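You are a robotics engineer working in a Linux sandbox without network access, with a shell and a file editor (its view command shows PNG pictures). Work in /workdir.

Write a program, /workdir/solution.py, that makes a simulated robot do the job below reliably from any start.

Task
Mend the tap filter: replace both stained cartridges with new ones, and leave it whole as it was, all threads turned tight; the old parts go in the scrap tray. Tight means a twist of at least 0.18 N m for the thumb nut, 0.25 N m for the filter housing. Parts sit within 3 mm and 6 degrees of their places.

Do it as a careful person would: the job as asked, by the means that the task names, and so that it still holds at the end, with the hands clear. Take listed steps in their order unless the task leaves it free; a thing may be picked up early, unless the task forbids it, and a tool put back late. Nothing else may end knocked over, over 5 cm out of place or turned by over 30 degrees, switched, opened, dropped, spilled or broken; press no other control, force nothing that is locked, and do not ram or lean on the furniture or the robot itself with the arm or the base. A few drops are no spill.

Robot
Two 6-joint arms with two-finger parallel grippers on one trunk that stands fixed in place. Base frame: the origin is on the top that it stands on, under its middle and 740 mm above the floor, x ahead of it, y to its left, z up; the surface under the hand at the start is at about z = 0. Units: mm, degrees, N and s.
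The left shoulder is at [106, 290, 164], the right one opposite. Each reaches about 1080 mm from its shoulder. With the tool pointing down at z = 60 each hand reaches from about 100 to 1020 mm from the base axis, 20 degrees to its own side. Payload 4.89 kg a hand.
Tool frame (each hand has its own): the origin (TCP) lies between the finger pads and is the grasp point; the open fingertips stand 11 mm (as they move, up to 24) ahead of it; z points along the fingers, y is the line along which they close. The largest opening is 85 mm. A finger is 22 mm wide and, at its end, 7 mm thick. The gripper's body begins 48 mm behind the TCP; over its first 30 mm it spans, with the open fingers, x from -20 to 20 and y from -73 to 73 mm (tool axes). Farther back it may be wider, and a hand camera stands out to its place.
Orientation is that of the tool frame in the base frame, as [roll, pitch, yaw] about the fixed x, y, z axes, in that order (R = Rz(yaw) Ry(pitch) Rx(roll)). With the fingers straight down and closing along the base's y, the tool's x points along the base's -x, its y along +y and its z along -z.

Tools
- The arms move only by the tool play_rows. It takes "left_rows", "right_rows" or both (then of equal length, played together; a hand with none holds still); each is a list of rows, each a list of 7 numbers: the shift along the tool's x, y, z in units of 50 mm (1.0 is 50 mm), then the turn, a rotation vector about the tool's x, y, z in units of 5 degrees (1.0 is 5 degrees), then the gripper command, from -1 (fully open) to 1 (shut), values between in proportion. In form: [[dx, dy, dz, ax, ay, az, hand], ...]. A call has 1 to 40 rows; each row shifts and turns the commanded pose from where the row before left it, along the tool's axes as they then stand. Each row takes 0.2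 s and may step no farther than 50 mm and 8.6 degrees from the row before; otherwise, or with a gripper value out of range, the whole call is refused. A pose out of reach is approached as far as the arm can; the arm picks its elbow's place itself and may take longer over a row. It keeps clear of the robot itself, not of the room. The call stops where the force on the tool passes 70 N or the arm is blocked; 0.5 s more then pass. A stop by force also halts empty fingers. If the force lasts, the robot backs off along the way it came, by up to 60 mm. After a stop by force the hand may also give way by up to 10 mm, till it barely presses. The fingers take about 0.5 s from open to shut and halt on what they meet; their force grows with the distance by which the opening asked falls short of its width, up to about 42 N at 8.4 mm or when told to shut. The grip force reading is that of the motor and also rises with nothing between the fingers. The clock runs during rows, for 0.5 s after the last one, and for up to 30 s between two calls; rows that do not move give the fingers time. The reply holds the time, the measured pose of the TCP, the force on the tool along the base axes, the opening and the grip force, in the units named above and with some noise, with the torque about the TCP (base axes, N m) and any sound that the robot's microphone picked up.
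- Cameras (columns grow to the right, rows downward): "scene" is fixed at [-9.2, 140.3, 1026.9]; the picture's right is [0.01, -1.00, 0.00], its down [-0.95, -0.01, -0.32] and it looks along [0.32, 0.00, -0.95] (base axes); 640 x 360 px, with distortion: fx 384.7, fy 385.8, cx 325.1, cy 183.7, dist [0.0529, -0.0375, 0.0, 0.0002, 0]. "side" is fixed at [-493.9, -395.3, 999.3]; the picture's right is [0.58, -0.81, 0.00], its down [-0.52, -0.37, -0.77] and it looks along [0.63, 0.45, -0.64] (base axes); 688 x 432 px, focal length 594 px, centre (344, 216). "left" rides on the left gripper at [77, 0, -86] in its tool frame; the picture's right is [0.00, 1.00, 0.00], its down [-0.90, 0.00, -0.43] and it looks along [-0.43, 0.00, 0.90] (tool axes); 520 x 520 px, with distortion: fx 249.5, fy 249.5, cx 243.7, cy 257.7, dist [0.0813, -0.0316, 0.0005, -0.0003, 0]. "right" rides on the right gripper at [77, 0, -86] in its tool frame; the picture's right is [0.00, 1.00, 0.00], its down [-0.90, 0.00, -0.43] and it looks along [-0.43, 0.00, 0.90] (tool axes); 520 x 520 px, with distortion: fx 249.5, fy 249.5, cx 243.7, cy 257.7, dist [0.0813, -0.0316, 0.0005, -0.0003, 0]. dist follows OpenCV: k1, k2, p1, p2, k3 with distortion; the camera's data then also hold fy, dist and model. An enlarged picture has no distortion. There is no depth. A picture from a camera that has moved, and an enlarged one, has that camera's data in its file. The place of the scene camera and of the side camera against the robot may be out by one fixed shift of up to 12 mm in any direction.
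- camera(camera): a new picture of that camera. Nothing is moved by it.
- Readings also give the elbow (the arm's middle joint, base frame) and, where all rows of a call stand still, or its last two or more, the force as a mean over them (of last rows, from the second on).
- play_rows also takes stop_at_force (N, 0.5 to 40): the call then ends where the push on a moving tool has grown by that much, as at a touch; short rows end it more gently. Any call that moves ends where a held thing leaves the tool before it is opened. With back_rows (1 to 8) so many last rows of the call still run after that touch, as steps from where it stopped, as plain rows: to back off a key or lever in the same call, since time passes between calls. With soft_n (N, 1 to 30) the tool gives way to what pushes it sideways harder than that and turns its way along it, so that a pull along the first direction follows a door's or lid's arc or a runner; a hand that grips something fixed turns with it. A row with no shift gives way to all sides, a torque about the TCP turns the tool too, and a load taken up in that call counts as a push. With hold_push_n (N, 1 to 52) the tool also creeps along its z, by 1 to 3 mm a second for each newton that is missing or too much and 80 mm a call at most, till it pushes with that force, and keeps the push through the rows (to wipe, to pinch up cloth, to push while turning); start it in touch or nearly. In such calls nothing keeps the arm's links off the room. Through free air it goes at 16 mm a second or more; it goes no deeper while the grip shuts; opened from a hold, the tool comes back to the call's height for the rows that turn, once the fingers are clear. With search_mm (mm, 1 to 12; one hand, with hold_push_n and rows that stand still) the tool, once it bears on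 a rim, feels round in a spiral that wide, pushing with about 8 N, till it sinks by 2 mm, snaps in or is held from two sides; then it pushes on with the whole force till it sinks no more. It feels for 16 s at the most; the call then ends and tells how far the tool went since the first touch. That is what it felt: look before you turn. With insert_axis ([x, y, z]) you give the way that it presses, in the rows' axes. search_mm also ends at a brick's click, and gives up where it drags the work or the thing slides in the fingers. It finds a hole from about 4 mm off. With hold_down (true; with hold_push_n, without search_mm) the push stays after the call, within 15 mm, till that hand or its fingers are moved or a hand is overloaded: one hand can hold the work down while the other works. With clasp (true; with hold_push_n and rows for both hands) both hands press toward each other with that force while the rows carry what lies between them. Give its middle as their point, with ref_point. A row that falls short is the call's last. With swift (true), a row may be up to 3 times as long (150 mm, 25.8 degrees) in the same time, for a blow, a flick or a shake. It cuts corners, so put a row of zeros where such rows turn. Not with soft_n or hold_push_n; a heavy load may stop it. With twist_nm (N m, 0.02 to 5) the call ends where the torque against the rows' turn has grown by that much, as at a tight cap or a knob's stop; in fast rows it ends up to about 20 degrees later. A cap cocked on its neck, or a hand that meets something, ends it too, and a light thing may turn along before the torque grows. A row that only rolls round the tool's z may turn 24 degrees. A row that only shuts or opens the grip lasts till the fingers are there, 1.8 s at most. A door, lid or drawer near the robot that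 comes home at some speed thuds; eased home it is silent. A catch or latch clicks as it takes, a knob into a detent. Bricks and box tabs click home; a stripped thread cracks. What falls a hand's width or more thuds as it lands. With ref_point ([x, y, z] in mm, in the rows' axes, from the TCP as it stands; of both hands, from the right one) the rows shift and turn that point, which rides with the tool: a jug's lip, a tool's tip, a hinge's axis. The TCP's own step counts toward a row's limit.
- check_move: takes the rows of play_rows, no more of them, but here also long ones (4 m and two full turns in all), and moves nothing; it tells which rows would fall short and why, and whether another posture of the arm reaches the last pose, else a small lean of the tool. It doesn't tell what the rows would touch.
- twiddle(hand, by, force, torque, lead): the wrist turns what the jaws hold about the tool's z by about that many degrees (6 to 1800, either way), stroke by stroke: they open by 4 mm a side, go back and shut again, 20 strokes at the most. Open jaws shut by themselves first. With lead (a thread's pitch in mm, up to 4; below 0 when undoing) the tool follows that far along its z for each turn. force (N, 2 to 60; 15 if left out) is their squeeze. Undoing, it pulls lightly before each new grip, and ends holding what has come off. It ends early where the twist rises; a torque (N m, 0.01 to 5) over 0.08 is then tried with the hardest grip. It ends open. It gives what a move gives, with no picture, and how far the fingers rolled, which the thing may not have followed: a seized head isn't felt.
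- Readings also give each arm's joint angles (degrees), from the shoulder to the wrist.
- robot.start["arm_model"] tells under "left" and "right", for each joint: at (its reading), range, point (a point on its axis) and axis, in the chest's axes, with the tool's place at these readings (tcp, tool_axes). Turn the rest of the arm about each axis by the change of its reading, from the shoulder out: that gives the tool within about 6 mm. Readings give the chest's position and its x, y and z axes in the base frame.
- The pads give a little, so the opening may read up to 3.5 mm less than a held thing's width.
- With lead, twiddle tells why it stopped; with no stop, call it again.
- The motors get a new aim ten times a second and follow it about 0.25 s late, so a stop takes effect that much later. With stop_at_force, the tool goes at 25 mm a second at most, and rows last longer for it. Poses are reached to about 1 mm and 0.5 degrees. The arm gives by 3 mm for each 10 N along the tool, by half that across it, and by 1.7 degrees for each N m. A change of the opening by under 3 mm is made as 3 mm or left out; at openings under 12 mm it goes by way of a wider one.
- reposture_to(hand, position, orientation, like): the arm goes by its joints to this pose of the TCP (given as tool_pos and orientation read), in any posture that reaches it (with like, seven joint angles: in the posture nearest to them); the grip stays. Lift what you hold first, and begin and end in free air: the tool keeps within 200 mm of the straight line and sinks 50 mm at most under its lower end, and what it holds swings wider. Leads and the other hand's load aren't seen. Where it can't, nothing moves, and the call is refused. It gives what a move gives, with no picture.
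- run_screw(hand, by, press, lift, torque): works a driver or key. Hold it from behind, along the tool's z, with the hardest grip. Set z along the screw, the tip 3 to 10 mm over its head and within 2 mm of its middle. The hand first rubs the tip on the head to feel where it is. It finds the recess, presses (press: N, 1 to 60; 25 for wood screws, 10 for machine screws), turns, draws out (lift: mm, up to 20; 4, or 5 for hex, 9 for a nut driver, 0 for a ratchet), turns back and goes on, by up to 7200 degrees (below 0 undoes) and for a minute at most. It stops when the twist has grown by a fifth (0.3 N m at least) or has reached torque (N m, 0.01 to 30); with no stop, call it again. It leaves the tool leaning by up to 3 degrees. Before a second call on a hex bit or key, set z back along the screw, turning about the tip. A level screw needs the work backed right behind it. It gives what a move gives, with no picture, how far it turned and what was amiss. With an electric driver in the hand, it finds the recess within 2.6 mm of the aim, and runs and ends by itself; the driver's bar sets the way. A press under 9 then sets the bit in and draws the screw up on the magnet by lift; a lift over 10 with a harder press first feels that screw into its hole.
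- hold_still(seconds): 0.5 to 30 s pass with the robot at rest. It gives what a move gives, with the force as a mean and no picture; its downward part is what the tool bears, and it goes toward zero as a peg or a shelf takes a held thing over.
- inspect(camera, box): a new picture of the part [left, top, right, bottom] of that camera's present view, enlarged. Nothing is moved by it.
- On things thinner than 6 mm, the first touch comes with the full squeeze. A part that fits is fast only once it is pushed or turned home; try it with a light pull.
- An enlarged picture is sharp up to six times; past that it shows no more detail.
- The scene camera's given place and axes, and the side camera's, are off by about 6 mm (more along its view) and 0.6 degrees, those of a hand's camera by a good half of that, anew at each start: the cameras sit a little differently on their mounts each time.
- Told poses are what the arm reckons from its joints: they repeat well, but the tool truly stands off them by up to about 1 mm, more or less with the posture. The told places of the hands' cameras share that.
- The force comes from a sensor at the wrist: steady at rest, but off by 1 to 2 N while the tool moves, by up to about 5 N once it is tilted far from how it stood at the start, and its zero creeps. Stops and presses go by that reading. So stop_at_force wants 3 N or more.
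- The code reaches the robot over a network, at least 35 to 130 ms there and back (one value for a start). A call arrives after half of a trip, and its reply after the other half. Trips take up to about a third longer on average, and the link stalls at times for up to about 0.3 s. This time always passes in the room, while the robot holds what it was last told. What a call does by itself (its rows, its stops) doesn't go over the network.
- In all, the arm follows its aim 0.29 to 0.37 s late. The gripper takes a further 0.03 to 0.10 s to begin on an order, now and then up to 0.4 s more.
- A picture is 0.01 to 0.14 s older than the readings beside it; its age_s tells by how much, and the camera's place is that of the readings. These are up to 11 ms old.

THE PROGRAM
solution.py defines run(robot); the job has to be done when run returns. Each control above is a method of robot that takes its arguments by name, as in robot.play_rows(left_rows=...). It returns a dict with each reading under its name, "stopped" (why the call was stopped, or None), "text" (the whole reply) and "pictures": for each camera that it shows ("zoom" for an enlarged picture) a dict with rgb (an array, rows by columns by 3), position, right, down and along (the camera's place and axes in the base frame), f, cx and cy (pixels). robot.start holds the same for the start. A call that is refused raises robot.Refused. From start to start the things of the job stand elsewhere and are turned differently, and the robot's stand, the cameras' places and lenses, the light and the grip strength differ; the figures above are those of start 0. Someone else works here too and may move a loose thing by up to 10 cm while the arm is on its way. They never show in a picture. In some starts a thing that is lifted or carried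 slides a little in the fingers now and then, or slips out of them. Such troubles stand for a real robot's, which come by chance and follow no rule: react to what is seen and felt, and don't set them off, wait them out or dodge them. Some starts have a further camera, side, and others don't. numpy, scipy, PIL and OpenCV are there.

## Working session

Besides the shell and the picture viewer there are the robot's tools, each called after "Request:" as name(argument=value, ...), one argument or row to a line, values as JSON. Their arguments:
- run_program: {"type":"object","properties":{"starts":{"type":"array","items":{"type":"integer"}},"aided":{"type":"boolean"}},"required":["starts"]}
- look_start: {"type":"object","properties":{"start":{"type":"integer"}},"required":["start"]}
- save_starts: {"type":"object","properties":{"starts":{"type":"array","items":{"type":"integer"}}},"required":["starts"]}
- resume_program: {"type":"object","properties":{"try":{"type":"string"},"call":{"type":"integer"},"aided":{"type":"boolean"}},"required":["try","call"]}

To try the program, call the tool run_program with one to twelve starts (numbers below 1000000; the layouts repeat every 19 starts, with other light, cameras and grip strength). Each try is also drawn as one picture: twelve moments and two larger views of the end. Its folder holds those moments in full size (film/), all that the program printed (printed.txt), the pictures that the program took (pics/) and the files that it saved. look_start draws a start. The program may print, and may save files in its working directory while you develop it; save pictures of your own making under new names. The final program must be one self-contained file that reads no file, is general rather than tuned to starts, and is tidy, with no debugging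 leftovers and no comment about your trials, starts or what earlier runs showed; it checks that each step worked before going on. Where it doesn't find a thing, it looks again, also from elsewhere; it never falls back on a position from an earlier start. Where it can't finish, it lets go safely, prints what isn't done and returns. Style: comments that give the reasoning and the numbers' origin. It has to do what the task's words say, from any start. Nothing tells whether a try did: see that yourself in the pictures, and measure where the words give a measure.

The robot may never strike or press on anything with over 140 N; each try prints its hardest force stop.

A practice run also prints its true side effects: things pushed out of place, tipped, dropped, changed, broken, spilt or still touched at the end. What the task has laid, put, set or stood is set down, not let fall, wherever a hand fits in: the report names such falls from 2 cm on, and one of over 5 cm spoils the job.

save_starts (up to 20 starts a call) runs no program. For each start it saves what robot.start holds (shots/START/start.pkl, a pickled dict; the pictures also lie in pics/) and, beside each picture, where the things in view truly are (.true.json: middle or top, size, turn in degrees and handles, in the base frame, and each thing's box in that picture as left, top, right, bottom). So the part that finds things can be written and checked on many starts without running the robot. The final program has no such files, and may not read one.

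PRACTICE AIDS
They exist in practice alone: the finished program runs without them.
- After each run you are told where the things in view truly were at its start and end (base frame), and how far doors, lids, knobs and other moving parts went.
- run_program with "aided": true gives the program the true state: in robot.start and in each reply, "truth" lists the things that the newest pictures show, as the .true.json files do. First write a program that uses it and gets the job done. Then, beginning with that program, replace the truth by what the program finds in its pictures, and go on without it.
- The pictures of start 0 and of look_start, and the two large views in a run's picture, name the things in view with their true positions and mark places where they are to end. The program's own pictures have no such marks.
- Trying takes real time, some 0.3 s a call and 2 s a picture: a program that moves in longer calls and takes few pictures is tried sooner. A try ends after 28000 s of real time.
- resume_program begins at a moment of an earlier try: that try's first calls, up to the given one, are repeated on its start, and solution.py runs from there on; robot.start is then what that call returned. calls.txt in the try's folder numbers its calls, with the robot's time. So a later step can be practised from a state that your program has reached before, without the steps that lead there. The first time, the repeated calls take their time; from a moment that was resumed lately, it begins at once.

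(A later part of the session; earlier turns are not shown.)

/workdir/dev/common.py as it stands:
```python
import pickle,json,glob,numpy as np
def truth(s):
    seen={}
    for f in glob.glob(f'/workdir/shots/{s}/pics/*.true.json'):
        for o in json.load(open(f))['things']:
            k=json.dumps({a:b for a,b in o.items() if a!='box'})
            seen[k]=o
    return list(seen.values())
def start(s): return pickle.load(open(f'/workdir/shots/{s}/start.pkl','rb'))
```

View /workdir/dev/m1.png

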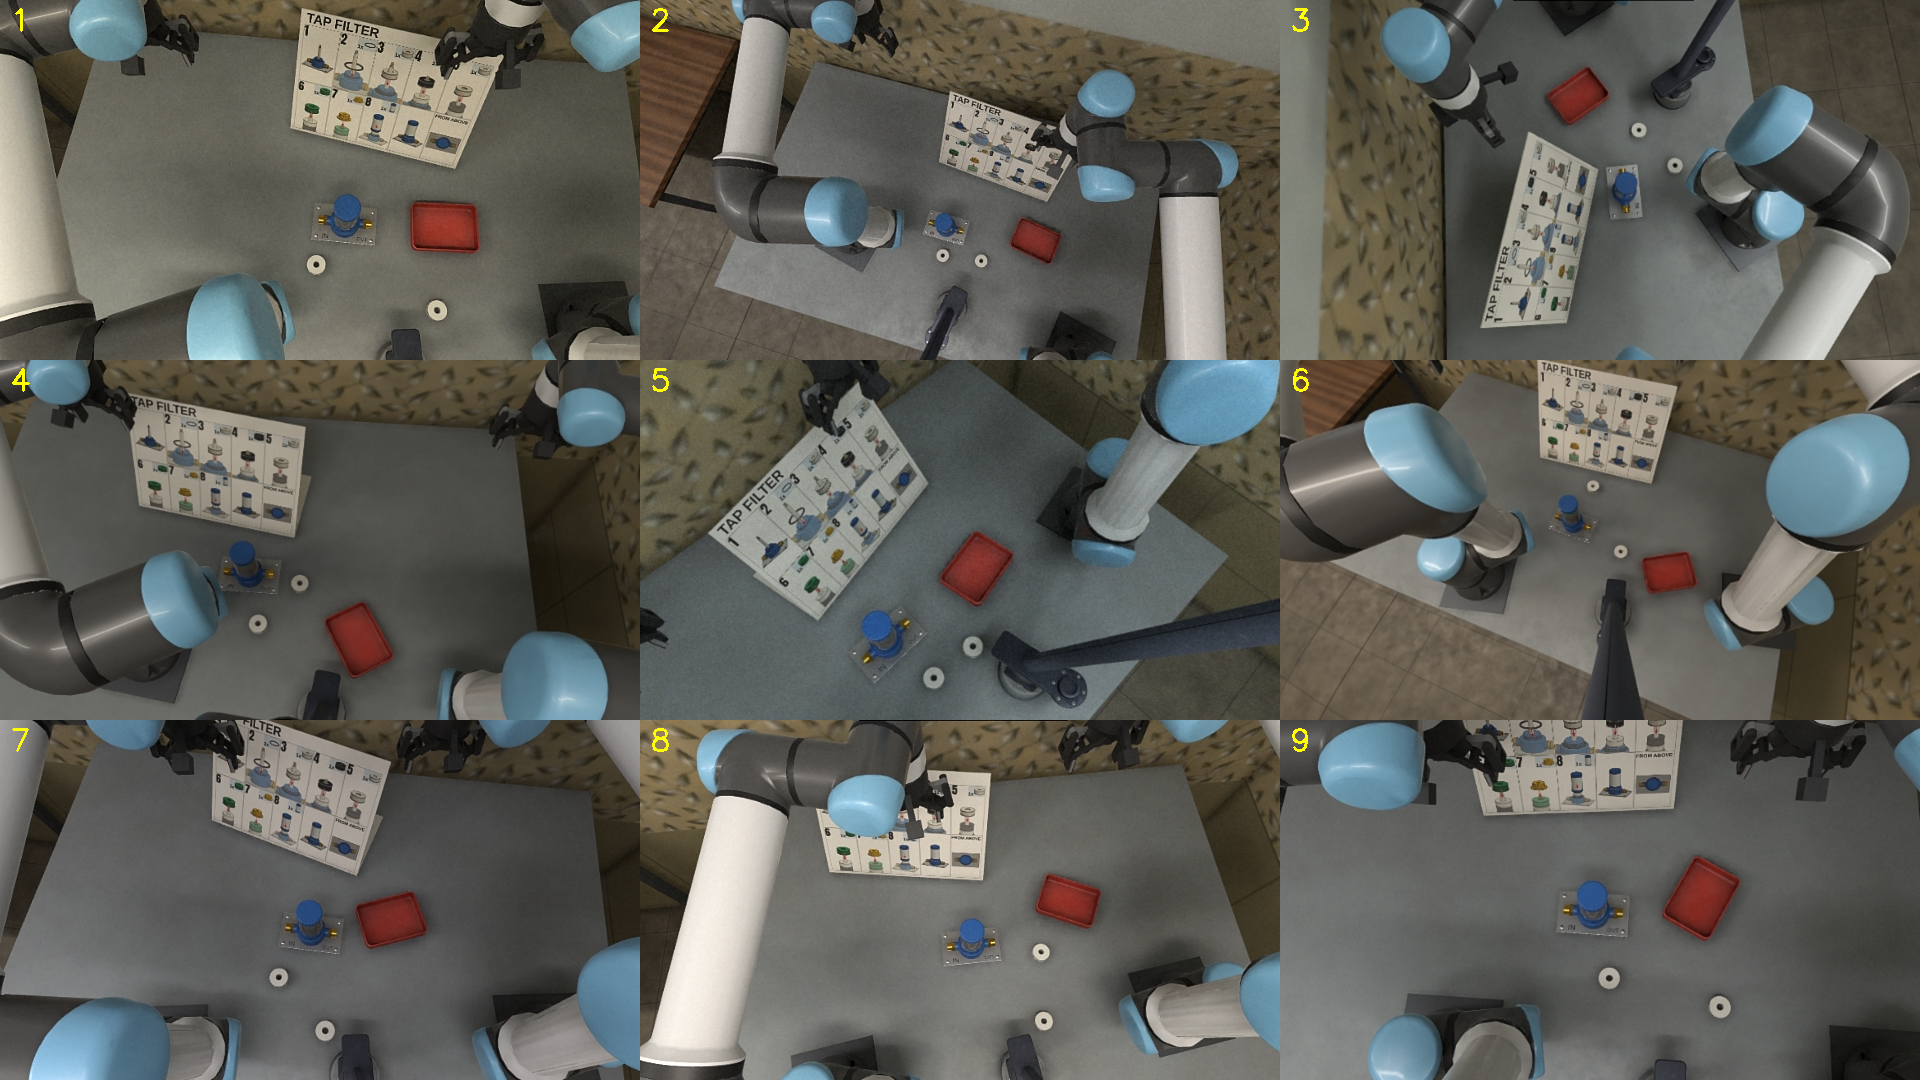

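View /workdir/dev/m2.png

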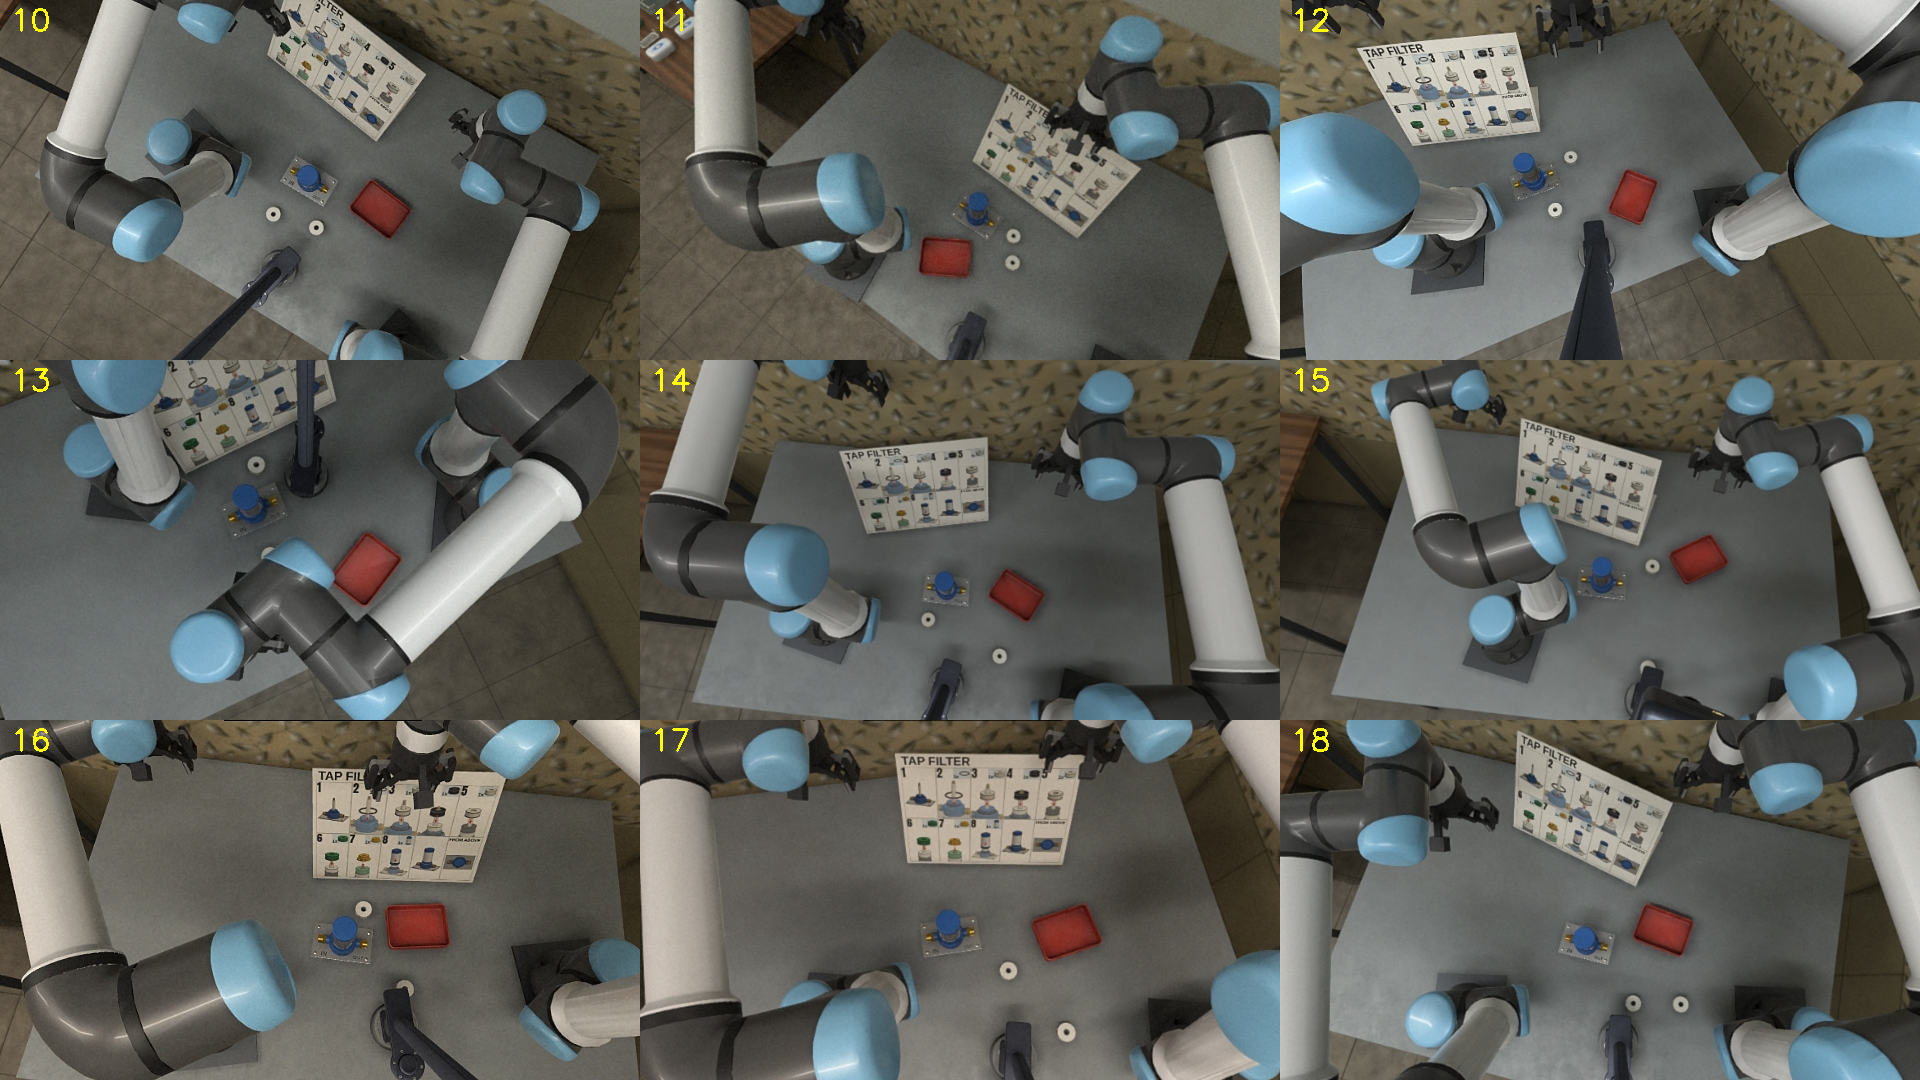

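```bash
cd /workdir/dev; python3 -c "
from common import *
import cv2
ims=[cv2.putText(cv2.resize(start(s)['pictures']['side']['rgb'][:,:,::-1].copy(),(640,400)),str(s),(10,30),0,1,(0,255,255),2) for s in [3,4,5,11,13,15]]
cv2.imwrite('m1.png',np.vstack([np.hstack(ims[i:i+3]) for i in range(0,6,3)]))
for s in range(20):
    p=start(s)['pictures']; print(s,[(k,round(v['f']),v['rgb'].shape[:2]) for k,v in p.items()], p['scene']['position'], start(s)['left_tool_pos'], start(s)['right_tool_pos'])
"
cat > /workdir/solution.py <<'E'
import numpy as np
def run(robot):
    r=robot.inspect(camera='scene',box=[210,15,395,150])
    print({k:(v if k!='rgb' else v.shape) for k,v in r['pictures']['zoom'].items()}, list(r['pictures']))
    r=robot.inspect(camera='side',box=[290,245,410,365])
    print({k:(v if k!='rgb' else v.shape) for k,v in r['pictures']['zoom'].items()})
    r=robot.inspect(camera='scene',box=[290,180,400,290])
    print(r['text'])
    print(r.get('truth'))
    r=robot.play_rows(left_rows=[[0,0,-1,0,0,0,-1]])
    print(r['text'], list(r['pictures']), list(r))
    r=robot.check_move(left_rows=[[6,-6,0,0,0,0,-1],[0,0,5,0,0,0,-1]])
    print(r)
E
```

```text
0 [('scene', 385, (360, 640)), ('right', 250, (520, 520)), ('left', 250, (520, 520)), ('side', 594, (432, 688))] [  -9.2  140.3 1026.9] [513.6, 438.8, 324.3] [547.2, -124.3, 337.4]
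1 [('scene', 444, (360, 640)), ('right', 250, (520, 520)), ('left', 250, (520, 520)), ('side', 584, (432, 688))] [  59.3  165.4 1013.4] [524.0, 418.3, 367.2] [463.6, -102.5, 395.8]
2 [('scene', 323, (360, 640)), ('right', 250, (520, 520)), ('left', 250, (520, 520)), ('side', 542, (432, 688))] [ 145.6    6.4 1121.6] [545.8, 504.9, 374.7] [471.1, -59.0, 411.3]
3 [('scene', 409, (360, 640)), ('right', 250, (520, 520)), ('left', 250, (520, 520)), ('side', 594, (432, 688))] [ 423.3  277.3 1118. ] [600.8, 466.8, 343.7] [470.8, -60.3, 385.6]
4 [('scene', 484, (360, 640)), ('right', 250, (520, 520)), ('left', 250, (520, 520)), ('side', 594, (432, 688))] [-106.5  -25.  1114.5] [407.6, 512.4, 365.5] [513.2, -282.0, 366.5]
5 [('scene', 462, (360, 640)), ('right', 250, (520, 520)), ('left', 250, (520, 520)), ('side', 443, (432, 688))] [  7.6 222.5 982.3] [429.4, 360.5, 366.2] [459.4, -119.6, 387.0]
6 [('scene', 270, (360, 640)), ('right', 250, (520, 520)), ('left', 250, (520, 520)), ('side', 412, (432, 688))] [-98.6   7.2 821.1] [457.0, 513.6, 374.0] [559.0, -42.5, 370.6]
7 [('scene', 429, (360, 640)), ('right', 250, (520, 520)), ('left', 250, (520, 520)), ('side', 594, (432, 688))] [ -6.9  56.  995.9] [502.1, 250.0, 390.2] [537.3, -161.3, 330.9]
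8 [('scene', 421, (360, 640)), ('right', 250, (520, 520)), ('left', 250, (520, 520)), ('side', 542, (432, 688))] [  46.   125.5 1051. ] [458.1, 124.3, 413.3] [510.8, -231.5, 407.7]
9 [('scene', 484, (360, 640)), ('right', 250, (520, 520)), ('left', 250, (520, 520)), ('side', 594, (432, 688))] [114.9 119.8 991.3] [440.4, 346.3, 384.3] [466.4, -88.5, 405.5]
10 [('scene', 474, (360, 640)), ('right', 250, (520, 520)), ('left', 250, (520, 520)), ('side', 594, (432, 688))] [ 175.4  -18.3 1401.2] [405.3, 389.0, 422.1] [548.1, -117.9, 318.2]
11 [('scene', 342, (360, 640)), ('right', 250, (520, 520)), ('left', 250, (520, 520)), ('side', 594, (432, 688))] [  26.4   17.  1053.1] [477.9, 575.9, 397.4] [473.9, -27.1, 392.4]
12 [('scene', 276, (360, 640)), ('right', 250, (520, 520)), ('left', 250, (520, 520)), ('side', 458, (432, 688))] [-97.4  -7.3 822. ] [467.5, 435.6, 405.9] [388.3, -9.3, 367.8]
13 [('scene', 484, (360, 640)), ('right', 250, (520, 520)), ('left', 250, (520, 520)), ('side', 594, (432, 688))] [ 343.7   67.1 1140.1] [385.1, -44.7, 350.0] [466.6, -484.3, 349.9]
14 [('scene', 328, (360, 640)), ('right', 250, (520, 520)), ('left', 250, (520, 520)), ('side', 568, (432, 688))] [ 103.9  -23.6 1059.4] [609.7, 413.2, 375.1] [549.2, -115.4, 349.5]
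15 [('scene', 484, (360, 640)), ('right', 250, (520, 520)), ('left', 250, (520, 520)), ('side', 594, (432, 688))] [-167.5   63.2 1375.9] [531.8, 598.9, 349.8] [474.0, -24.3, 412.3]
16 [('scene', 420, (360, 640)), ('right', 250, (520, 520)), ('left', 250, (520, 520)), ('side', 594, (432, 688))] [ -34.   159.1 1036.7] [509.4, 420.0, 342.6] [387.3, -20.5, 378.9]
17 [('scene', 415, (360, 640)), ('right', 250, (520, 520)), ('left', 250, (520, 520)), ('side', 432, (432, 688))] [  36.8  112.8 1034.1] [472.4, 411.4, 353.5] [558.0, -62.5, 335.8]
18 [('scene', 360, (360, 640)), ('right', 250, (520, 520)), ('left', 250, (520, 520)), ('side', 594, (432, 688))] [ 160.1   37.5 1045. ] [452.8, 331.5, 364.2] [540.9, -148.7, 369.2]
19 [('scene', 350, (360, 640)), ('right', 250, (520, 520)), ('left', 250, (520, 520)), ('side', 594, (432, 688))] [ 147.7  -46.5 1048.8] [444.2, 419.2, 326.0] [464.6, -95.5, 409.5]
```

View /workdir/dev/m1.png

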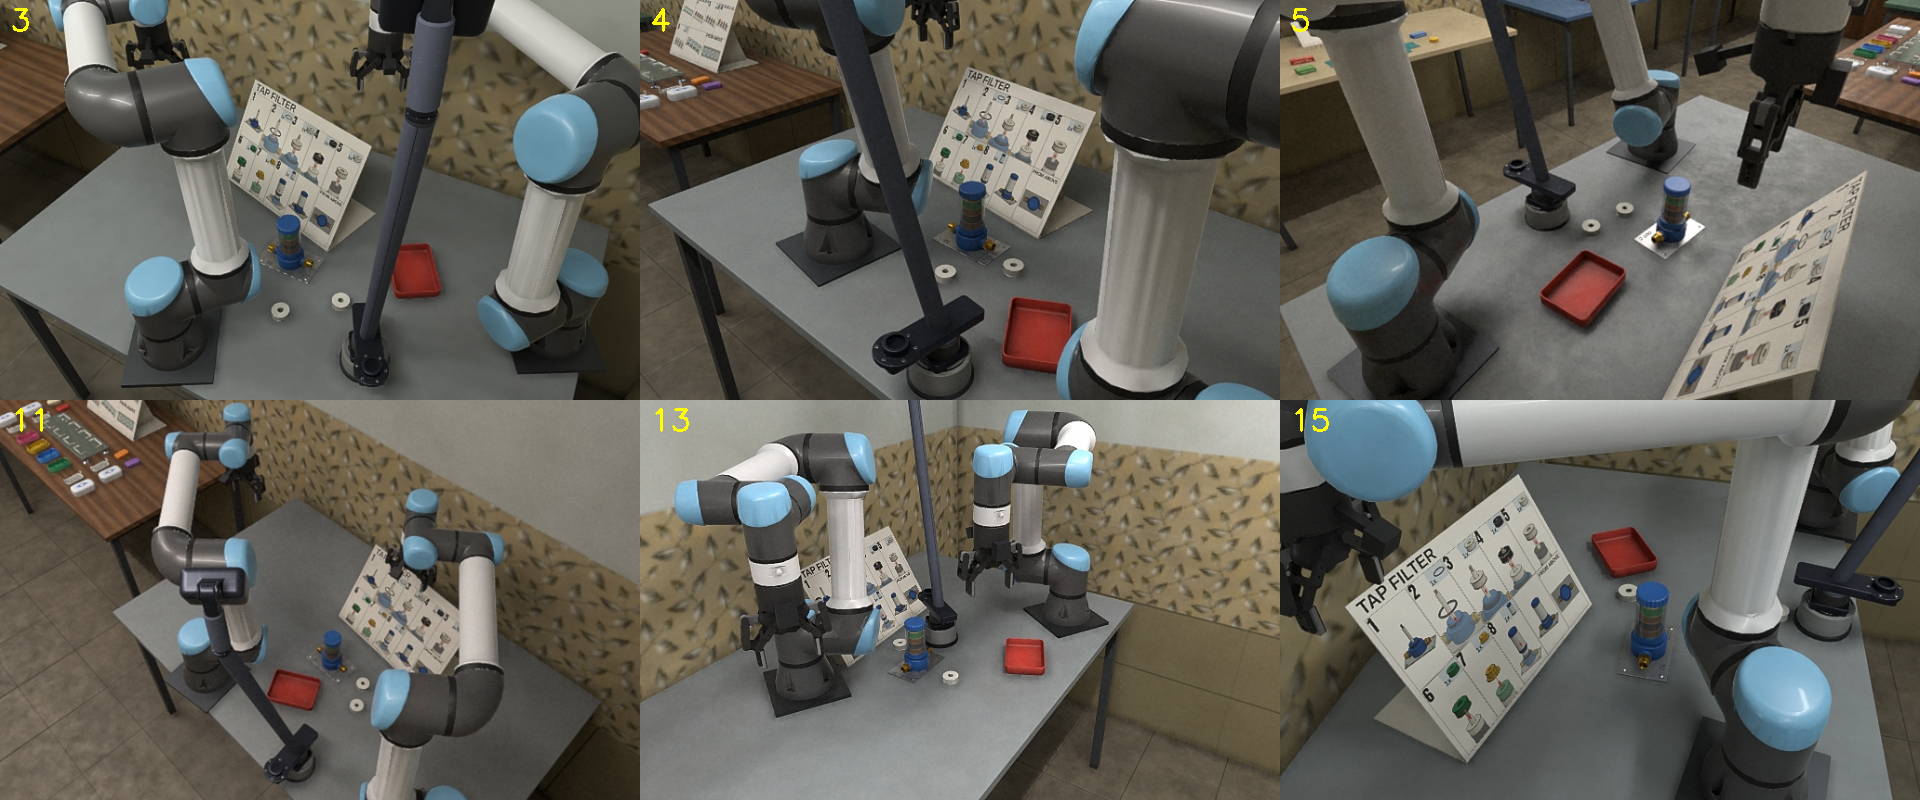

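Request:
run_program(
  starts=[0],
  aided=true,
)

```text
start 0: the program ran to its end; ended at 1 s after 5 calls; force stops 0; side effects: none; picture: runs/002_start0/film.png
truly, at the start (base frame, mm): sediment cartridge middle [113.0, 87.0, 8.0], turned 104.0 degrees; carbon cartridge middle [219.0, 102.0, 75.0], turned -94.0 degrees; sediment cartridge middle [135.0, -195.0, 8.0], turned 90.0 degrees; resin cartridge middle [219.0, 102.0, 109.0], turned -94.0 degrees; filter housing middle [219.0, 102.0, 92.0], turned -94.0 degrees; stained cartridge middle [219.0, 102.0, 58.0], turned -94.0 degrees; stained cartridge middle [219.0, 102.0, 92.0], turned -94.0 degrees; scrap top [314.0, -93.0, 4.0], turned 61.0 degrees; leaflet middle [567.0, 207.0, 132.0], turned -100.0 degrees; scrap tray middle [314.0, -93.0, 14.0], turned 61.0 degrees
truly, at the end (base frame, mm): bowl seal middle [219.0, 102.0, 38.0], turned -94.0 degrees; sediment cartridge middle [113.0, 87.0, 8.0], turned 104.0 degrees; carbon cartridge middle [219.0, 102.0, 75.0], turned -94.0 degrees; sediment cartridge middle [135.0, -195.0, 8.0], turned 90.0 degrees; resin cartridge middle [219.0, 102.0, 109.0], turned -94.0 degrees; filter housing middle [219.0, 102.0, 92.0], turned -94.0 degrees; stained cartridge middle [219.0, 102.0, 58.0], turned -94.0 degrees; stained cartridge middle [219.0, 102.0, 92.0], turned -94.0 degrees; scrap top [314.0, -93.0, 4.0], turned 61.0 degrees; leaflet middle [567.0, 207.0, 132.0], turned -100.0 degrees; scrap tray middle [314.0, -93.0, 14.0], turned 61.0 degrees
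right_tool_pos: [547.2, -124.0, 337.3]
right_orientation: [180.0, 0.0, 179.9]
right_force: [-0.3, 0.0, 0.6]
right_wrist_torque: [0.01, -0.03, -0.01]
right_grip_width: 85.3
right_finger_force: 0.0
right_joint angles: [17.7, 8.4, 0.0, 82.3, 90.7, 89.9, 17.7]
right_elbow: [116.9, -394.0, 583.8]
left joints allow a turn about the tool's z of: [150.0, -190.0]
chest position: [-0.3, -0.1, 164.1]
chest axes: [[1.0, 0.0, 0.0], [0.0, 1.0, 0.0], [0.0, 0.0, 1.0]] [] ['stopped', 'text', 'time', 'left_tool_pos', 'left_orientation', 'left_force', 'left_wrist_torque', 'left_grip_width', 'left_finger_force', 'left_joint angles', 'left_elbow', 'right_tool_pos', 'right_orientation', 'right_force', 'right_wrist_torque', 'right_grip_width', 'right_finger_force', 'right_joint angles', 'right_elbow', "left joints allow a turn about the tool's z of", 'chest position', 'chest axes', 'truth', 'pictures']
{'stopped': None, 'text': 'every row is in reach', 'every row is in reach': '', 'truth': [{'name': 'bowl seal', 'centre': [219.0, 102.0, 38.0], 'size': [57.0, 57.0, 4.0], 'yaw': -94.0, 'tilt': 0, 'foot_top_z': [36.0, 40.0]}, {'name': 'sediment cartridge', 'centre': [113.0, 87.0, 8.0], 'size': [42.0, 42.0, 17.0], 'yaw': 104.0, 'tilt': 0, 'foot_top_z': [0.0, 17.0]}, {'name': 'carbon cartridge', 'centre': [219.0, 102.0, 75.0], 'size': [42.0, 42.0, 17.0], 'yaw': -94.0, 'tilt': 0, 'foot_top_z': [67.0, 84.0]}, {'name': 'sediment cartridge', 'centre': [135.0, -195.0, 8.0], 'size': [42.0, 42.0, 17.0], 'yaw': 90.0, 'tilt': 0, 'foot_top_z': [0.0, 17.0]}, {'name': 'resin cartridge', 'centre': [219.0, 102.0, 109.0], 'size': [42.0, 42.0, 17.0], 'yaw': -94.0, 'tilt': 0, 'foot_top_z': [101.0, 118.0]}, {'name': 'filter housing', 'centre': [219.0, 102.0, 92.0], 'size': [57.0, 57.0, 104.0], 'yaw': -94.0, 'tilt':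 0, 'foot_top_z': [40.0, 144.0]}, {'name': 'stained cartridge', 'centre': [219.0, 102.0, 58.0], 'size': [42.0, 42.0, 17.0], 'yaw': -94.0, 'tilt': 0, 'foot_top_z': [50.0, 67.0]}, {'name': 'stained cartridge', 'centre': [219.0, 102.0, 92.0], 'size': [42.0, 42.0, 17.0], 'yaw': -94.0, 'tilt': 0, 'foot_top_z': [84.0, 101.0]}, {'name': 'scrap', 'top': [314.0, -93.0, 4.0], 'size': [144.0, 104.0], 'yaw': 61.0}, {'name': 'leaflet', 'centre': [567.0, 207.0, 132.0], 'size': [420.0, 193.0, 265.0], 'yaw': -100.0, 'tilt': 0, 'foot_top_z': [0.0, 265.0]}, {'name': 'scrap tray', 'centre': [314.0, -93.0, 14.0], 'size': [150.0, 110.0, 28.0], 'yaw': 61.0, 'tilt': 0, 'foot_top_z': [0.0, 28.0]}], 'pictures': {}}
```

```bash
cd /workdir; ls -R runs/002_start0; head -c 1800 runs/002_start0/printed.txt; cat runs/002_start0/calls.txt
```

```text
runs/002_start0:
calls.txt
film
film.png
pics
printed.txt
solution.py

runs/002_start0/film:
00_0s.png
01_0s.png
02_0s.png
03_0s.png
04_0s.png
05_0s.png
06_1s.png
07_1s.png
08_1s.png
09_1s.png
10_1s.png
11_1s.png

runs/002_start0/pics:
000_left.json
000_left.png
000_right.json
000_right.png
000_scene.json
000_scene.png
000_side.json
000_side.png
001_zoom.json
001_zoom.png
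002_zoom.json
002_zoom.png
003_zoom.json
003_zoom.png
{'position': array([  -9.2,  140.3, 1026.9]), 'right': array([ 0.0066, -1.    ,  0.    ]), 'down': array([-0.9463, -0.0062, -0.3231]), 'along': array([ 0.3231,  0.0021, -0.9464]), 'f': 1033.8, 'cx': 380.1, 'cy': 448.1, 'age_s': 0.066, 'rgb': (358, 640, 3)} ['zoom']
{'position': array([-493.9, -395.3,  999.3]), 'right': array([ 0.5812, -0.8137,  0.    ]), 'down': array([-0.5211, -0.3722, -0.7681]), 'along': array([ 0.6251,  0.4464, -0.6403]), 'f': 2136.4, 'cx': 322.4, 'cy': -104.4, 'age_s': 0.093, 'rgb': (432, 688, 3)}
3.28 times; it has an f, cx and cy of its own
[{'name': 'bowl seal', 'centre': [219.0, 102.0, 38.0], 'size': [57.0, 57.0, 4.0], 'yaw': -94.0, 'tilt': 0, 'foot_top_z': [36.0, 40.0]}, {'name': 'sediment cartridge', 'centre': [113.0, 87.0, 8.0], 'size': [42.0, 42.0, 17.0], 'yaw': 104.0, 'tilt': 0, 'foot_top_z': [0.0, 17.0]}, {'name': 'carbon cartridge', 'centre': [219.0, 102.0, 75.0], 'size': [42.0, 42.0, 17.0], 'yaw': -94.0, 'tilt': 0, 'foot_top_z': [67.0, 84.0]}, {'name': 'sediment cartridge', 'centre': [135.0, -195.0, 8.0], 'size': [42.0, 42.0, 17.0], 'yaw': 90.0, 'tilt': 0, 'foot_top_z': [0.0, 17.0]}, {'name': 'resin cartridge', 'centre': [219.0, 102.0, 109.0], 'size': [42.0, 42.0, 17.0], 'yaw': -94.0, 'tilt': 0, 'foot_top_z': [101.0, 118.0]}, {'name': 'filter housing', 'centre': [219.0, 102.0, 92.0], 'size': [57.0, 57.0, 104.0], 'yaw': -94.0, 'tilt': 0, 'foot_top_z': [40.0, 144.0]}, {'name': 'stained cartridge', 'centre': [219.0, 102.0, 58.0], 'size': [42.0, 42.0, 17.0], 'yaw': -94.0, 'tilt': 0, 'foot_top_z': [50.0, 67.0]}, {'name': 'stained cartridge', 'centre': [219.0, 102.0, 92.0], 'size': [42.0, 42.0, 17.0], 'yaw': -94.0, 'tilt': 0, 'foot_top_z': [84.0, 101.0]}, {'name': 'scrap', 'top': [314.0, -93.0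, 4.0], 'size': [144.0, 104.0], 'yaw': 61.0}, {'nam1 0.1 s inspect
2 0.1 s inspect
3 0.2 s inspect
4 1.2 s play_rows
5 1.2 s check_move
```

```bash
cd /workdir; python3 -c "
import cv2,numpy as np
ims=[cv2.imread(f'runs/002_start0/pics/00{i}_zoom.png') for i in (1,2,3)]
ims=[cv2.resize(i,None,fx=600/i.shape[0],fy=600/i.shape[0],interpolation=cv2.INTER_CUBIC) for i in ims]
cv2.imwrite('dev/m1.png',np.hstack([ims[0][:,80:980],ims[1][:,250:750],ims[2][:,280:800]]))
"
```

```text
(no output)
```

View /workdir/dev/m1.png

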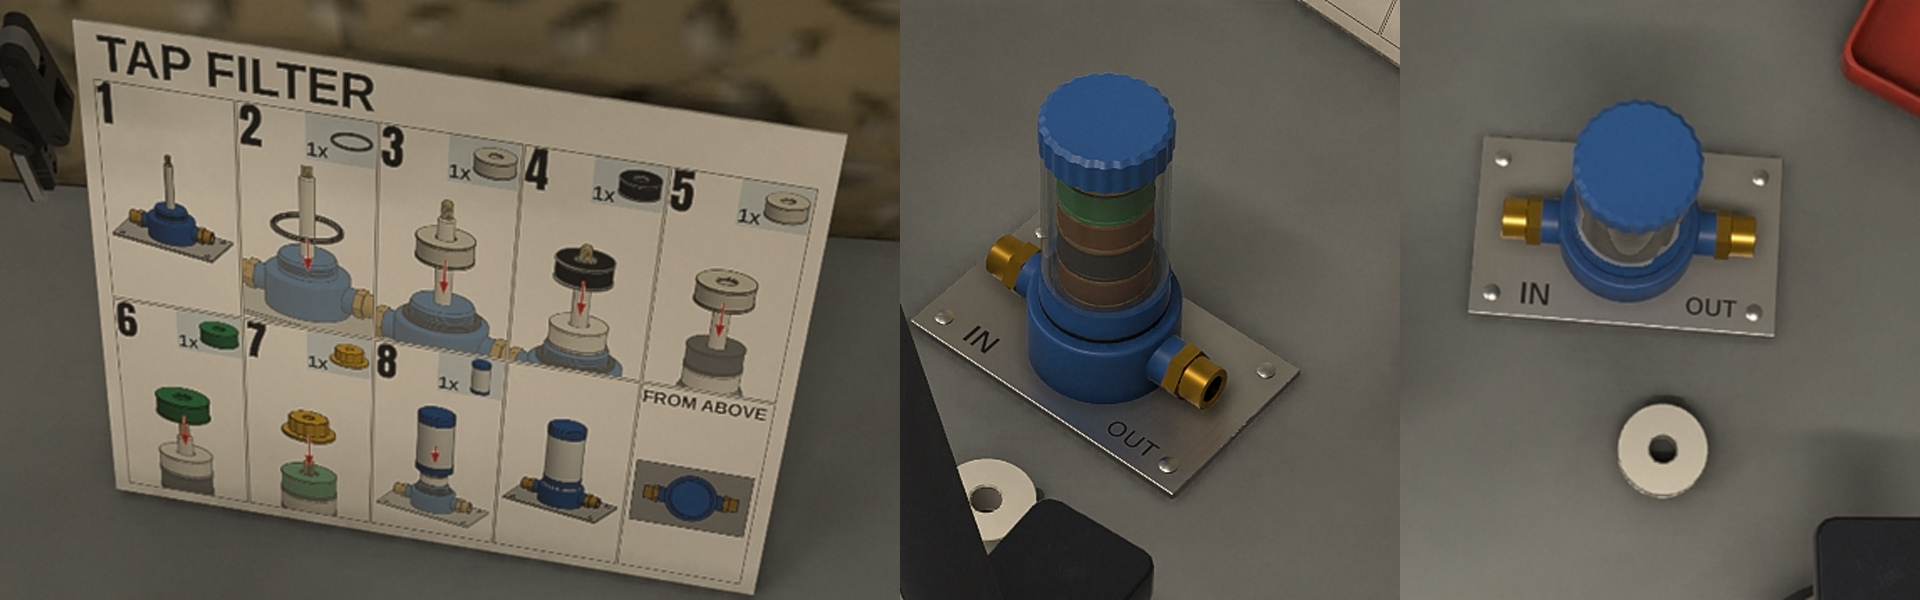

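```bash
cd /workdir; cat > dev/xlib.py <<'E'
import numpy as np, cv2, pickle
from scipy.spatial.transform import Rotation as Rot
def RR(az,tilt=0):
    a,t=np.radians([az,tilt]); h=np.array([np.cos(a),np.sin(a),0]); up=np.array([0,0,1.])
    x=np.cos(t)*h+np.sin(t)*up; z=np.sin(t)*h-np.cos(t)*up
    return np.column_stack([x,np.cross(z,x),z])
def G(w): return float(np.clip(1-2*w/85,-1,1))
class A:
    def __init__(s,robot,n,g=-1): s.r=robot; s.n=n; s.last=robot.start; s.g=g
    def pose(s): return np.array(s.last[s.n+'_tool_pos']), Rot.from_euler('xyz',s.last[s.n+'_orientation'],degrees=True).as_matrix()
    def show(s,tag=''):
        l=s.last;n=s.n
        extra=[x for x in l['text'].split('\n') if not x.startswith(('left_','right_','chest','time','left joints','right joints'))]
        print(tag,'t',l['time'],l[n+'_tool_pos'],l[n+'_orientation'],'F',l[n+'_force'],'T',l[n+'_wrist_torque'],'w',l[n+'_grip_width'],l[n+'_finger_force'],'j7',l[n+'_joint angles'][6],l['stopped'],extra)
    def rows(s,rows,tag='',**k):
        s.last=s.r.play_rows(**{s.n+'_rows':[list(map(float,r)) for r in rows]},**k); s.show(tag); return s.last
    def move(s,p,R=None,step=40,tag='',**k):
        p0,R0=s.pose(); R=R0 if R is None else R; p=np.array(p,float)
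        w=Rot.from_matrix(R0.T@R).as_rotvec()
        n=int(max(1,np.ceil(np.linalg.norm(p-p0)/step),np.ceil(np.degrees(np.linalg.norm(w))/8)))
        rows=[]
        for i in range(n):
            Ri=R0@Rot.from_rotvec(w*i/n).as_matrix()
            rows.append([*(Ri.T@(p-p0)/n/50),*(np.degrees(w)/n/5),s.g])
        for i in range(0,n,40): s.rows(rows[i:i+40],tag=tag+str(np.round(p,1)),**k)
        return s.last
    def grip(s,w,**k):
        s.g=G(w); return s.rows([[0]*6+[s.g]]*3,tag=f'grip{w}',**k)
    def tw(s,**k):
        s.last=s.r.twiddle(hand=s.n,**k); s.show('tw'+str(k)); return s.last
    def pic(s): return s.r.camera(camera=s.n)
def T(r,name): return [o for o in r['truth'] if o['name']==name]
def PT(r,*names):
    for o in r['truth']:
        if any(n in o['name'] for n in names): print('    ',o['name'],o.get('centre'),o.get('yaw'),o.get('tilt'),{k:v for k,v in o.items() if k not in('name','centre','yaw','tilt','size','box')})
E
cat > dev/e1.py <<'E'
def run(robot):
    a=A(robot,'right')
    c=np.array(T(robot.start,'filter housing')[0]['centre']); x,y=c[:2]; z0=c[2]-92
    R=RR(240)
    a.move([x,y,z0+330],R)
    a.pic()
    a.move([x,y,z0+200],R)
    a.pic()
    a.move([x,y,z0+144],R)
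    a.rows([[0]*6+[-1]]*2)
    a.grip(60); a.pic()
    a.grip(45); a.pic()
    r=a.tw(by=-360,force=30,lead=-2); PT(a.pic(),'housing')
    r=a.tw(by=-360,force=30,lead=-2); PT(a.pic(),'housing')
E
cat dev/xlib.py dev/e1.py > solution.py
```

```text
(no output)
```

Request:
run_program(
  starts=[0],
  aided=true,
)

```text
start 0: the program ran to its end; ended at 88 s after 14 calls; force stops 0; side effects: none; picture: runs/003_start0/film.png
truly, at the start (base frame, mm): sediment cartridge middle [113.0, 87.0, 8.0], turned 104.0 degrees; carbon cartridge middle [219.0, 102.0, 75.0], turned -94.0 degrees; sediment cartridge middle [135.0, -195.0, 8.0], turned 90.0 degrees; resin cartridge middle [219.0, 102.0, 109.0], turned -94.0 degrees; filter housing middle [219.0, 102.0, 92.0], turned -94.0 degrees; stained cartridge middle [219.0, 102.0, 58.0], turned -94.0 degrees; stained cartridge middle [219.0, 102.0, 92.0], turned -94.0 degrees; scrap top [314.0, -93.0, 4.0], turned 61.0 degrees; leaflet middle [567.0, 207.0, 132.0], turned -100.0 degrees; scrap tray middle [314.0, -93.0, 14.0], turned 61.0 degrees
truly, at the end (base frame, mm): bowl seal middle [219.0, 102.0, 38.0], turned -94.0 degrees; sediment cartridge middle [113.0, 87.0, 8.0], turned 104.0 degrees; carbon cartridge middle [219.0, 102.0, 75.0], turned -94.0 degrees; sediment cartridge middle [135.0, -195.0, 8.0], turned 90.0 degrees; resin cartridge middle [219.0, 102.0, 109.0], turned -94.0 degrees; filter housing middle [219.0, 102.0, 96.0], turned -94.0 degrees; stained cartridge middle [219.0, 102.0, 58.0], turned -94.0 degrees; stained cartridge middle [219.0, 102.0, 92.0], turned -94.0 degrees; scrap top [314.0, -93.0, 4.0], turned 61.0 degrees; scrap tray middle [314.0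, -93.0, 14.0], turned 61.0 degrees; leaflet middle [567.0, 207.0, 132.0], turned -100.0 degrees
[219. 102. 330.] t 2.8 [218.4, 101.7, 330.2] [-179.6, -0.3, -119.9] F [0.1, 0.0, 0.0] T [0.03, 0.0, 0.0] w 85.3 0.0 j7 -1.0 None []
[219. 102. 200.] t 4.4 [219.0, 103.0, 200.0] [179.7, 0.3, -120.0] F [0.7, -0.1, 0.0] T [0.03, 0.08, 0.02] w 85.3 0.1 j7 -1.3 None []
[219. 102. 144.] t 5.6 [218.2, 101.8, 143.9] [180.0, 0.0, -120.0] F [0.4, -0.4, 0.6] T [0.06, 0.05, 0.02] w 85.3 0.0 j7 -1.1 None []
 t 6.8 [218.2, 101.7, 143.9] [180.0, 0.0, -120.0] F [0.1, -0.5, 0.6] T [0.07, 0.01, 0.01] w 85.3 0.0 j7 -1.1 None []
grip60 t 8.4 [218.2, 101.7, 143.9] [180.0, 0.0, -120.0] F [0.0, -0.3, 0.6] T [0.05, 0.0, 0.02] w 60.5 0.0 j7 -1.1 None []
grip45 t 10.0 [218.6, 101.5, 144.1] [-179.9, 0.0, -120.0] F [3.6, -1.5, 1.0] T [0.3, 0.59, 0.04] w 56.7 41.7 j7 -1.1 None []
tw{'by': -360, 'force': 30, 'lead': -2} t 48.1 [219.2, 102.1, 146.0] [179.8, 0.6, -121.3] F [0.4, 0.1, 0.5] T [0.0, 0.06, 0.0] w 70.7 0.1 j7 0.0 None ['fingers rolled: -360.0', 'strokes: 4']
     filter housing [219.0, 102.0, 94.0] -95.0 0 {'foot_top_z': [42.0, 146.0]}
tw{'by': -360, 'force': 30, 'lead': -2} t 87.5 [219.3, 102.5, 148.5] [179.5, 0.3, -121.5] F [0.3, -0.2, 0.5] T [0.03, 0.05, 0.0] w 70.7 0.1 j7 0.2 None ['fingers rolled: -360.0', 'strokes: 4']
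     filter housing [219.0, 102.0, 96.0] -94.0 0 {'foot_top_z': [44.0, 148.0]}
```

```bash
cd /workdir; d=$(ls -d runs/* | tail -1); echo $d; cat $d/printed.txt; ls $d/pics
```

```text
runs/003_start0
[219. 102. 330.] t 2.8 [218.4, 101.7, 330.2] [-179.6, -0.3, -119.9] F [0.1, 0.0, 0.0] T [0.03, 0.0, 0.0] w 85.3 0.0 j7 -1.0 None []
[219. 102. 200.] t 4.4 [219.0, 103.0, 200.0] [179.7, 0.3, -120.0] F [0.7, -0.1, 0.0] T [0.03, 0.08, 0.02] w 85.3 0.1 j7 -1.3 None []
[219. 102. 144.] t 5.6 [218.2, 101.8, 143.9] [180.0, 0.0, -120.0] F [0.4, -0.4, 0.6] T [0.06, 0.05, 0.02] w 85.3 0.0 j7 -1.1 None []
 t 6.8 [218.2, 101.7, 143.9] [180.0, 0.0, -120.0] F [0.1, -0.5, 0.6] T [0.07, 0.01, 0.01] w 85.3 0.0 j7 -1.1 None []
grip60 t 8.4 [218.2, 101.7, 143.9] [180.0, 0.0, -120.0] F [0.0, -0.3, 0.6] T [0.05, 0.0, 0.02] w 60.5 0.0 j7 -1.1 None []
grip45 t 10.0 [218.6, 101.5, 144.1] [-179.9, 0.0, -120.0] F [3.6, -1.5, 1.0] T [0.3, 0.59, 0.04] w 56.7 41.7 j7 -1.1 None []
tw{'by': -360, 'force': 30, 'lead': -2} t 48.1 [219.2, 102.1, 146.0] [179.8, 0.6, -121.3] F [0.4, 0.1, 0.5] T [0.0, 0.06, 0.0] w 70.7 0.1 j7 0.0 None ['fingers rolled: -360.0', 'strokes: 4']
     filter housing [219.0, 102.0, 94.0] -95.0 0 {'foot_top_z': [42.0, 146.0]}
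tw{'by': -360, 'force': 30, 'lead': -2} t 87.5 [219.3, 102.5, 148.5] [179.5, 0.3, -121.5] F [0.3, -0.2, 0.5] T [0.03, 0.05, 0.0] w 70.7 0.1 j7 0.2 None ['fingers rolled: -360.0', 'strokes: 4']
     filter housing [219.0, 102.0, 96.0] -94.0 0 {'foot_top_z': [44.0, 148.0]}
000_left.json
000_left.png
000_right.json
000_right.png
000_scene.json
000_scene.png
000_side.json
000_side.png
002_right.json
002_right.png
004_right.json
004_right.png
009_right.json
009_right.png
011_right.json
011_right.png
014_right.json
014_right.png
017_right.json
017_right.png
```

```bash
cd /workdir; cat > dev/mont.py <<'E'
import cv2,numpy as np,sys
# usage: mont.py cols height files...
cols,h=int(sys.argv[1]),int(sys.argv[2])
ims=[]
for f in sys.argv[3:]:
    i=cv2.imread(f); i=cv2.resize(i,None,fx=h/i.shape[0],fy=h/i.shape[0],interpolation=cv2.INTER_AREA if h<i.shape[0] else cv2.INTER_CUBIC)
    cv2.putText(i,f.split('/')[-1][:-4],(4,14),0,0.45,(0,255,255),1); ims.append(i)
w=max(i.shape[1] for i in ims)
ims=[np.pad(i,((0,h-i.shape[0]),(0,w-i.shape[1]),(0,0))) for i in ims]
while len(ims)%cols: ims.append(ims[0]*0)
cv2.imwrite('/workdir/dev/m1.png',np.vstack([np.hstack(ims[i:i+cols]) for i in range(0,len(ims),cols)]))
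E
python3 dev/mont.py 3 480 runs/003_start0/pics/{002,004,011}_right.png
```

```text
(no output)
```

View /workdir/dev/m1.png

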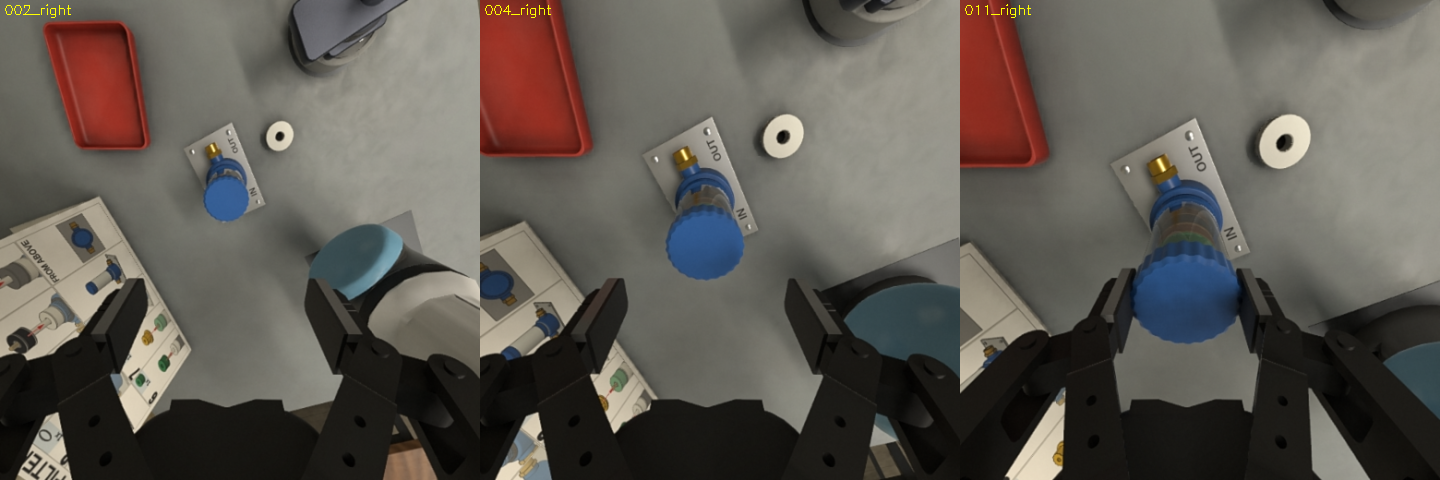

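```bash
cd /workdir; python3 - <<'E'
s=open('dev/xlib.py').read()
s=s.replace("        for i in range(0,n,40): s.rows","        if 'stop_at_force' not in k: rows+=[[0]*6+[s.g]]*2; n+=2\n        for i in range(0,n,40): s.rows")
open('dev/xlib.py','w').write(s)
E
cat > dev/e1.py <<'E'
def run(robot):
    a=A(robot,'right')
    x,y,z0=219,102,0
    R=RR(240)
    for i in range(3):
        r=a.tw(by=-720,force=30,lead=-2); PT(a.pic(),'housing')
        if r['right_grip_width']<60: break
    print(r['text'])
    a.g=1
    a.move([x,y,180],R,step=10); a.pic(); robot.inspect(camera='side',box=[290,215,410,335])
    a.move([x,y,260],R,step=20); PT(a.pic(),'housing'); robot.inspect(camera='side',box=[290,215,410,335])
    a.move([330,40,260],R)
    a.move([330,40,115],R)
    a.move([330,40,100],R,step=2,stop_at_force=4); PT(a.pic(),'housing')
    a.grip(80)
    a.move([330,40,200],R)
    a.move([x,y,200],R); a.pic(); robot.inspect(camera='right',box=[170,170,320,320]); robot.inspect(camera='side',box=[310,255,380,335])
    a.grip(45)
    a.move([x,y,143],R); PT(a.pic(),'nut')
    a.grip(15); a.pic()
    for i in range(6):
        r=a.tw(by=-360,force=30,lead=-1.5); PT(a.pic(),'nut')
        if r['right_finger_force']>5: break
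    print(r['text'])
    a.g=1
    a.move([x,y,200],R,step=10); a.pic(); robot.inspect(camera='side',box=[310,235,380,335])
    a.move([220,-10,200],R)
    a.move([220,-10,35],R)
    a.move([220,-10,20],R,step=2,stop_at_force=4); PT(a.pic(),'nut')
    a.grip(45)
    a.move([220,-10,80],R); a.pic()
    a.grip(65)
    a.move([220,-10,200],R)
    a.move([x,y,180],R); a.pic(); robot.inspect(camera='right',box=[170,170,320,320])
E
cat dev/xlib.py dev/e1.py > solution.py
```

```text
(no output)
```

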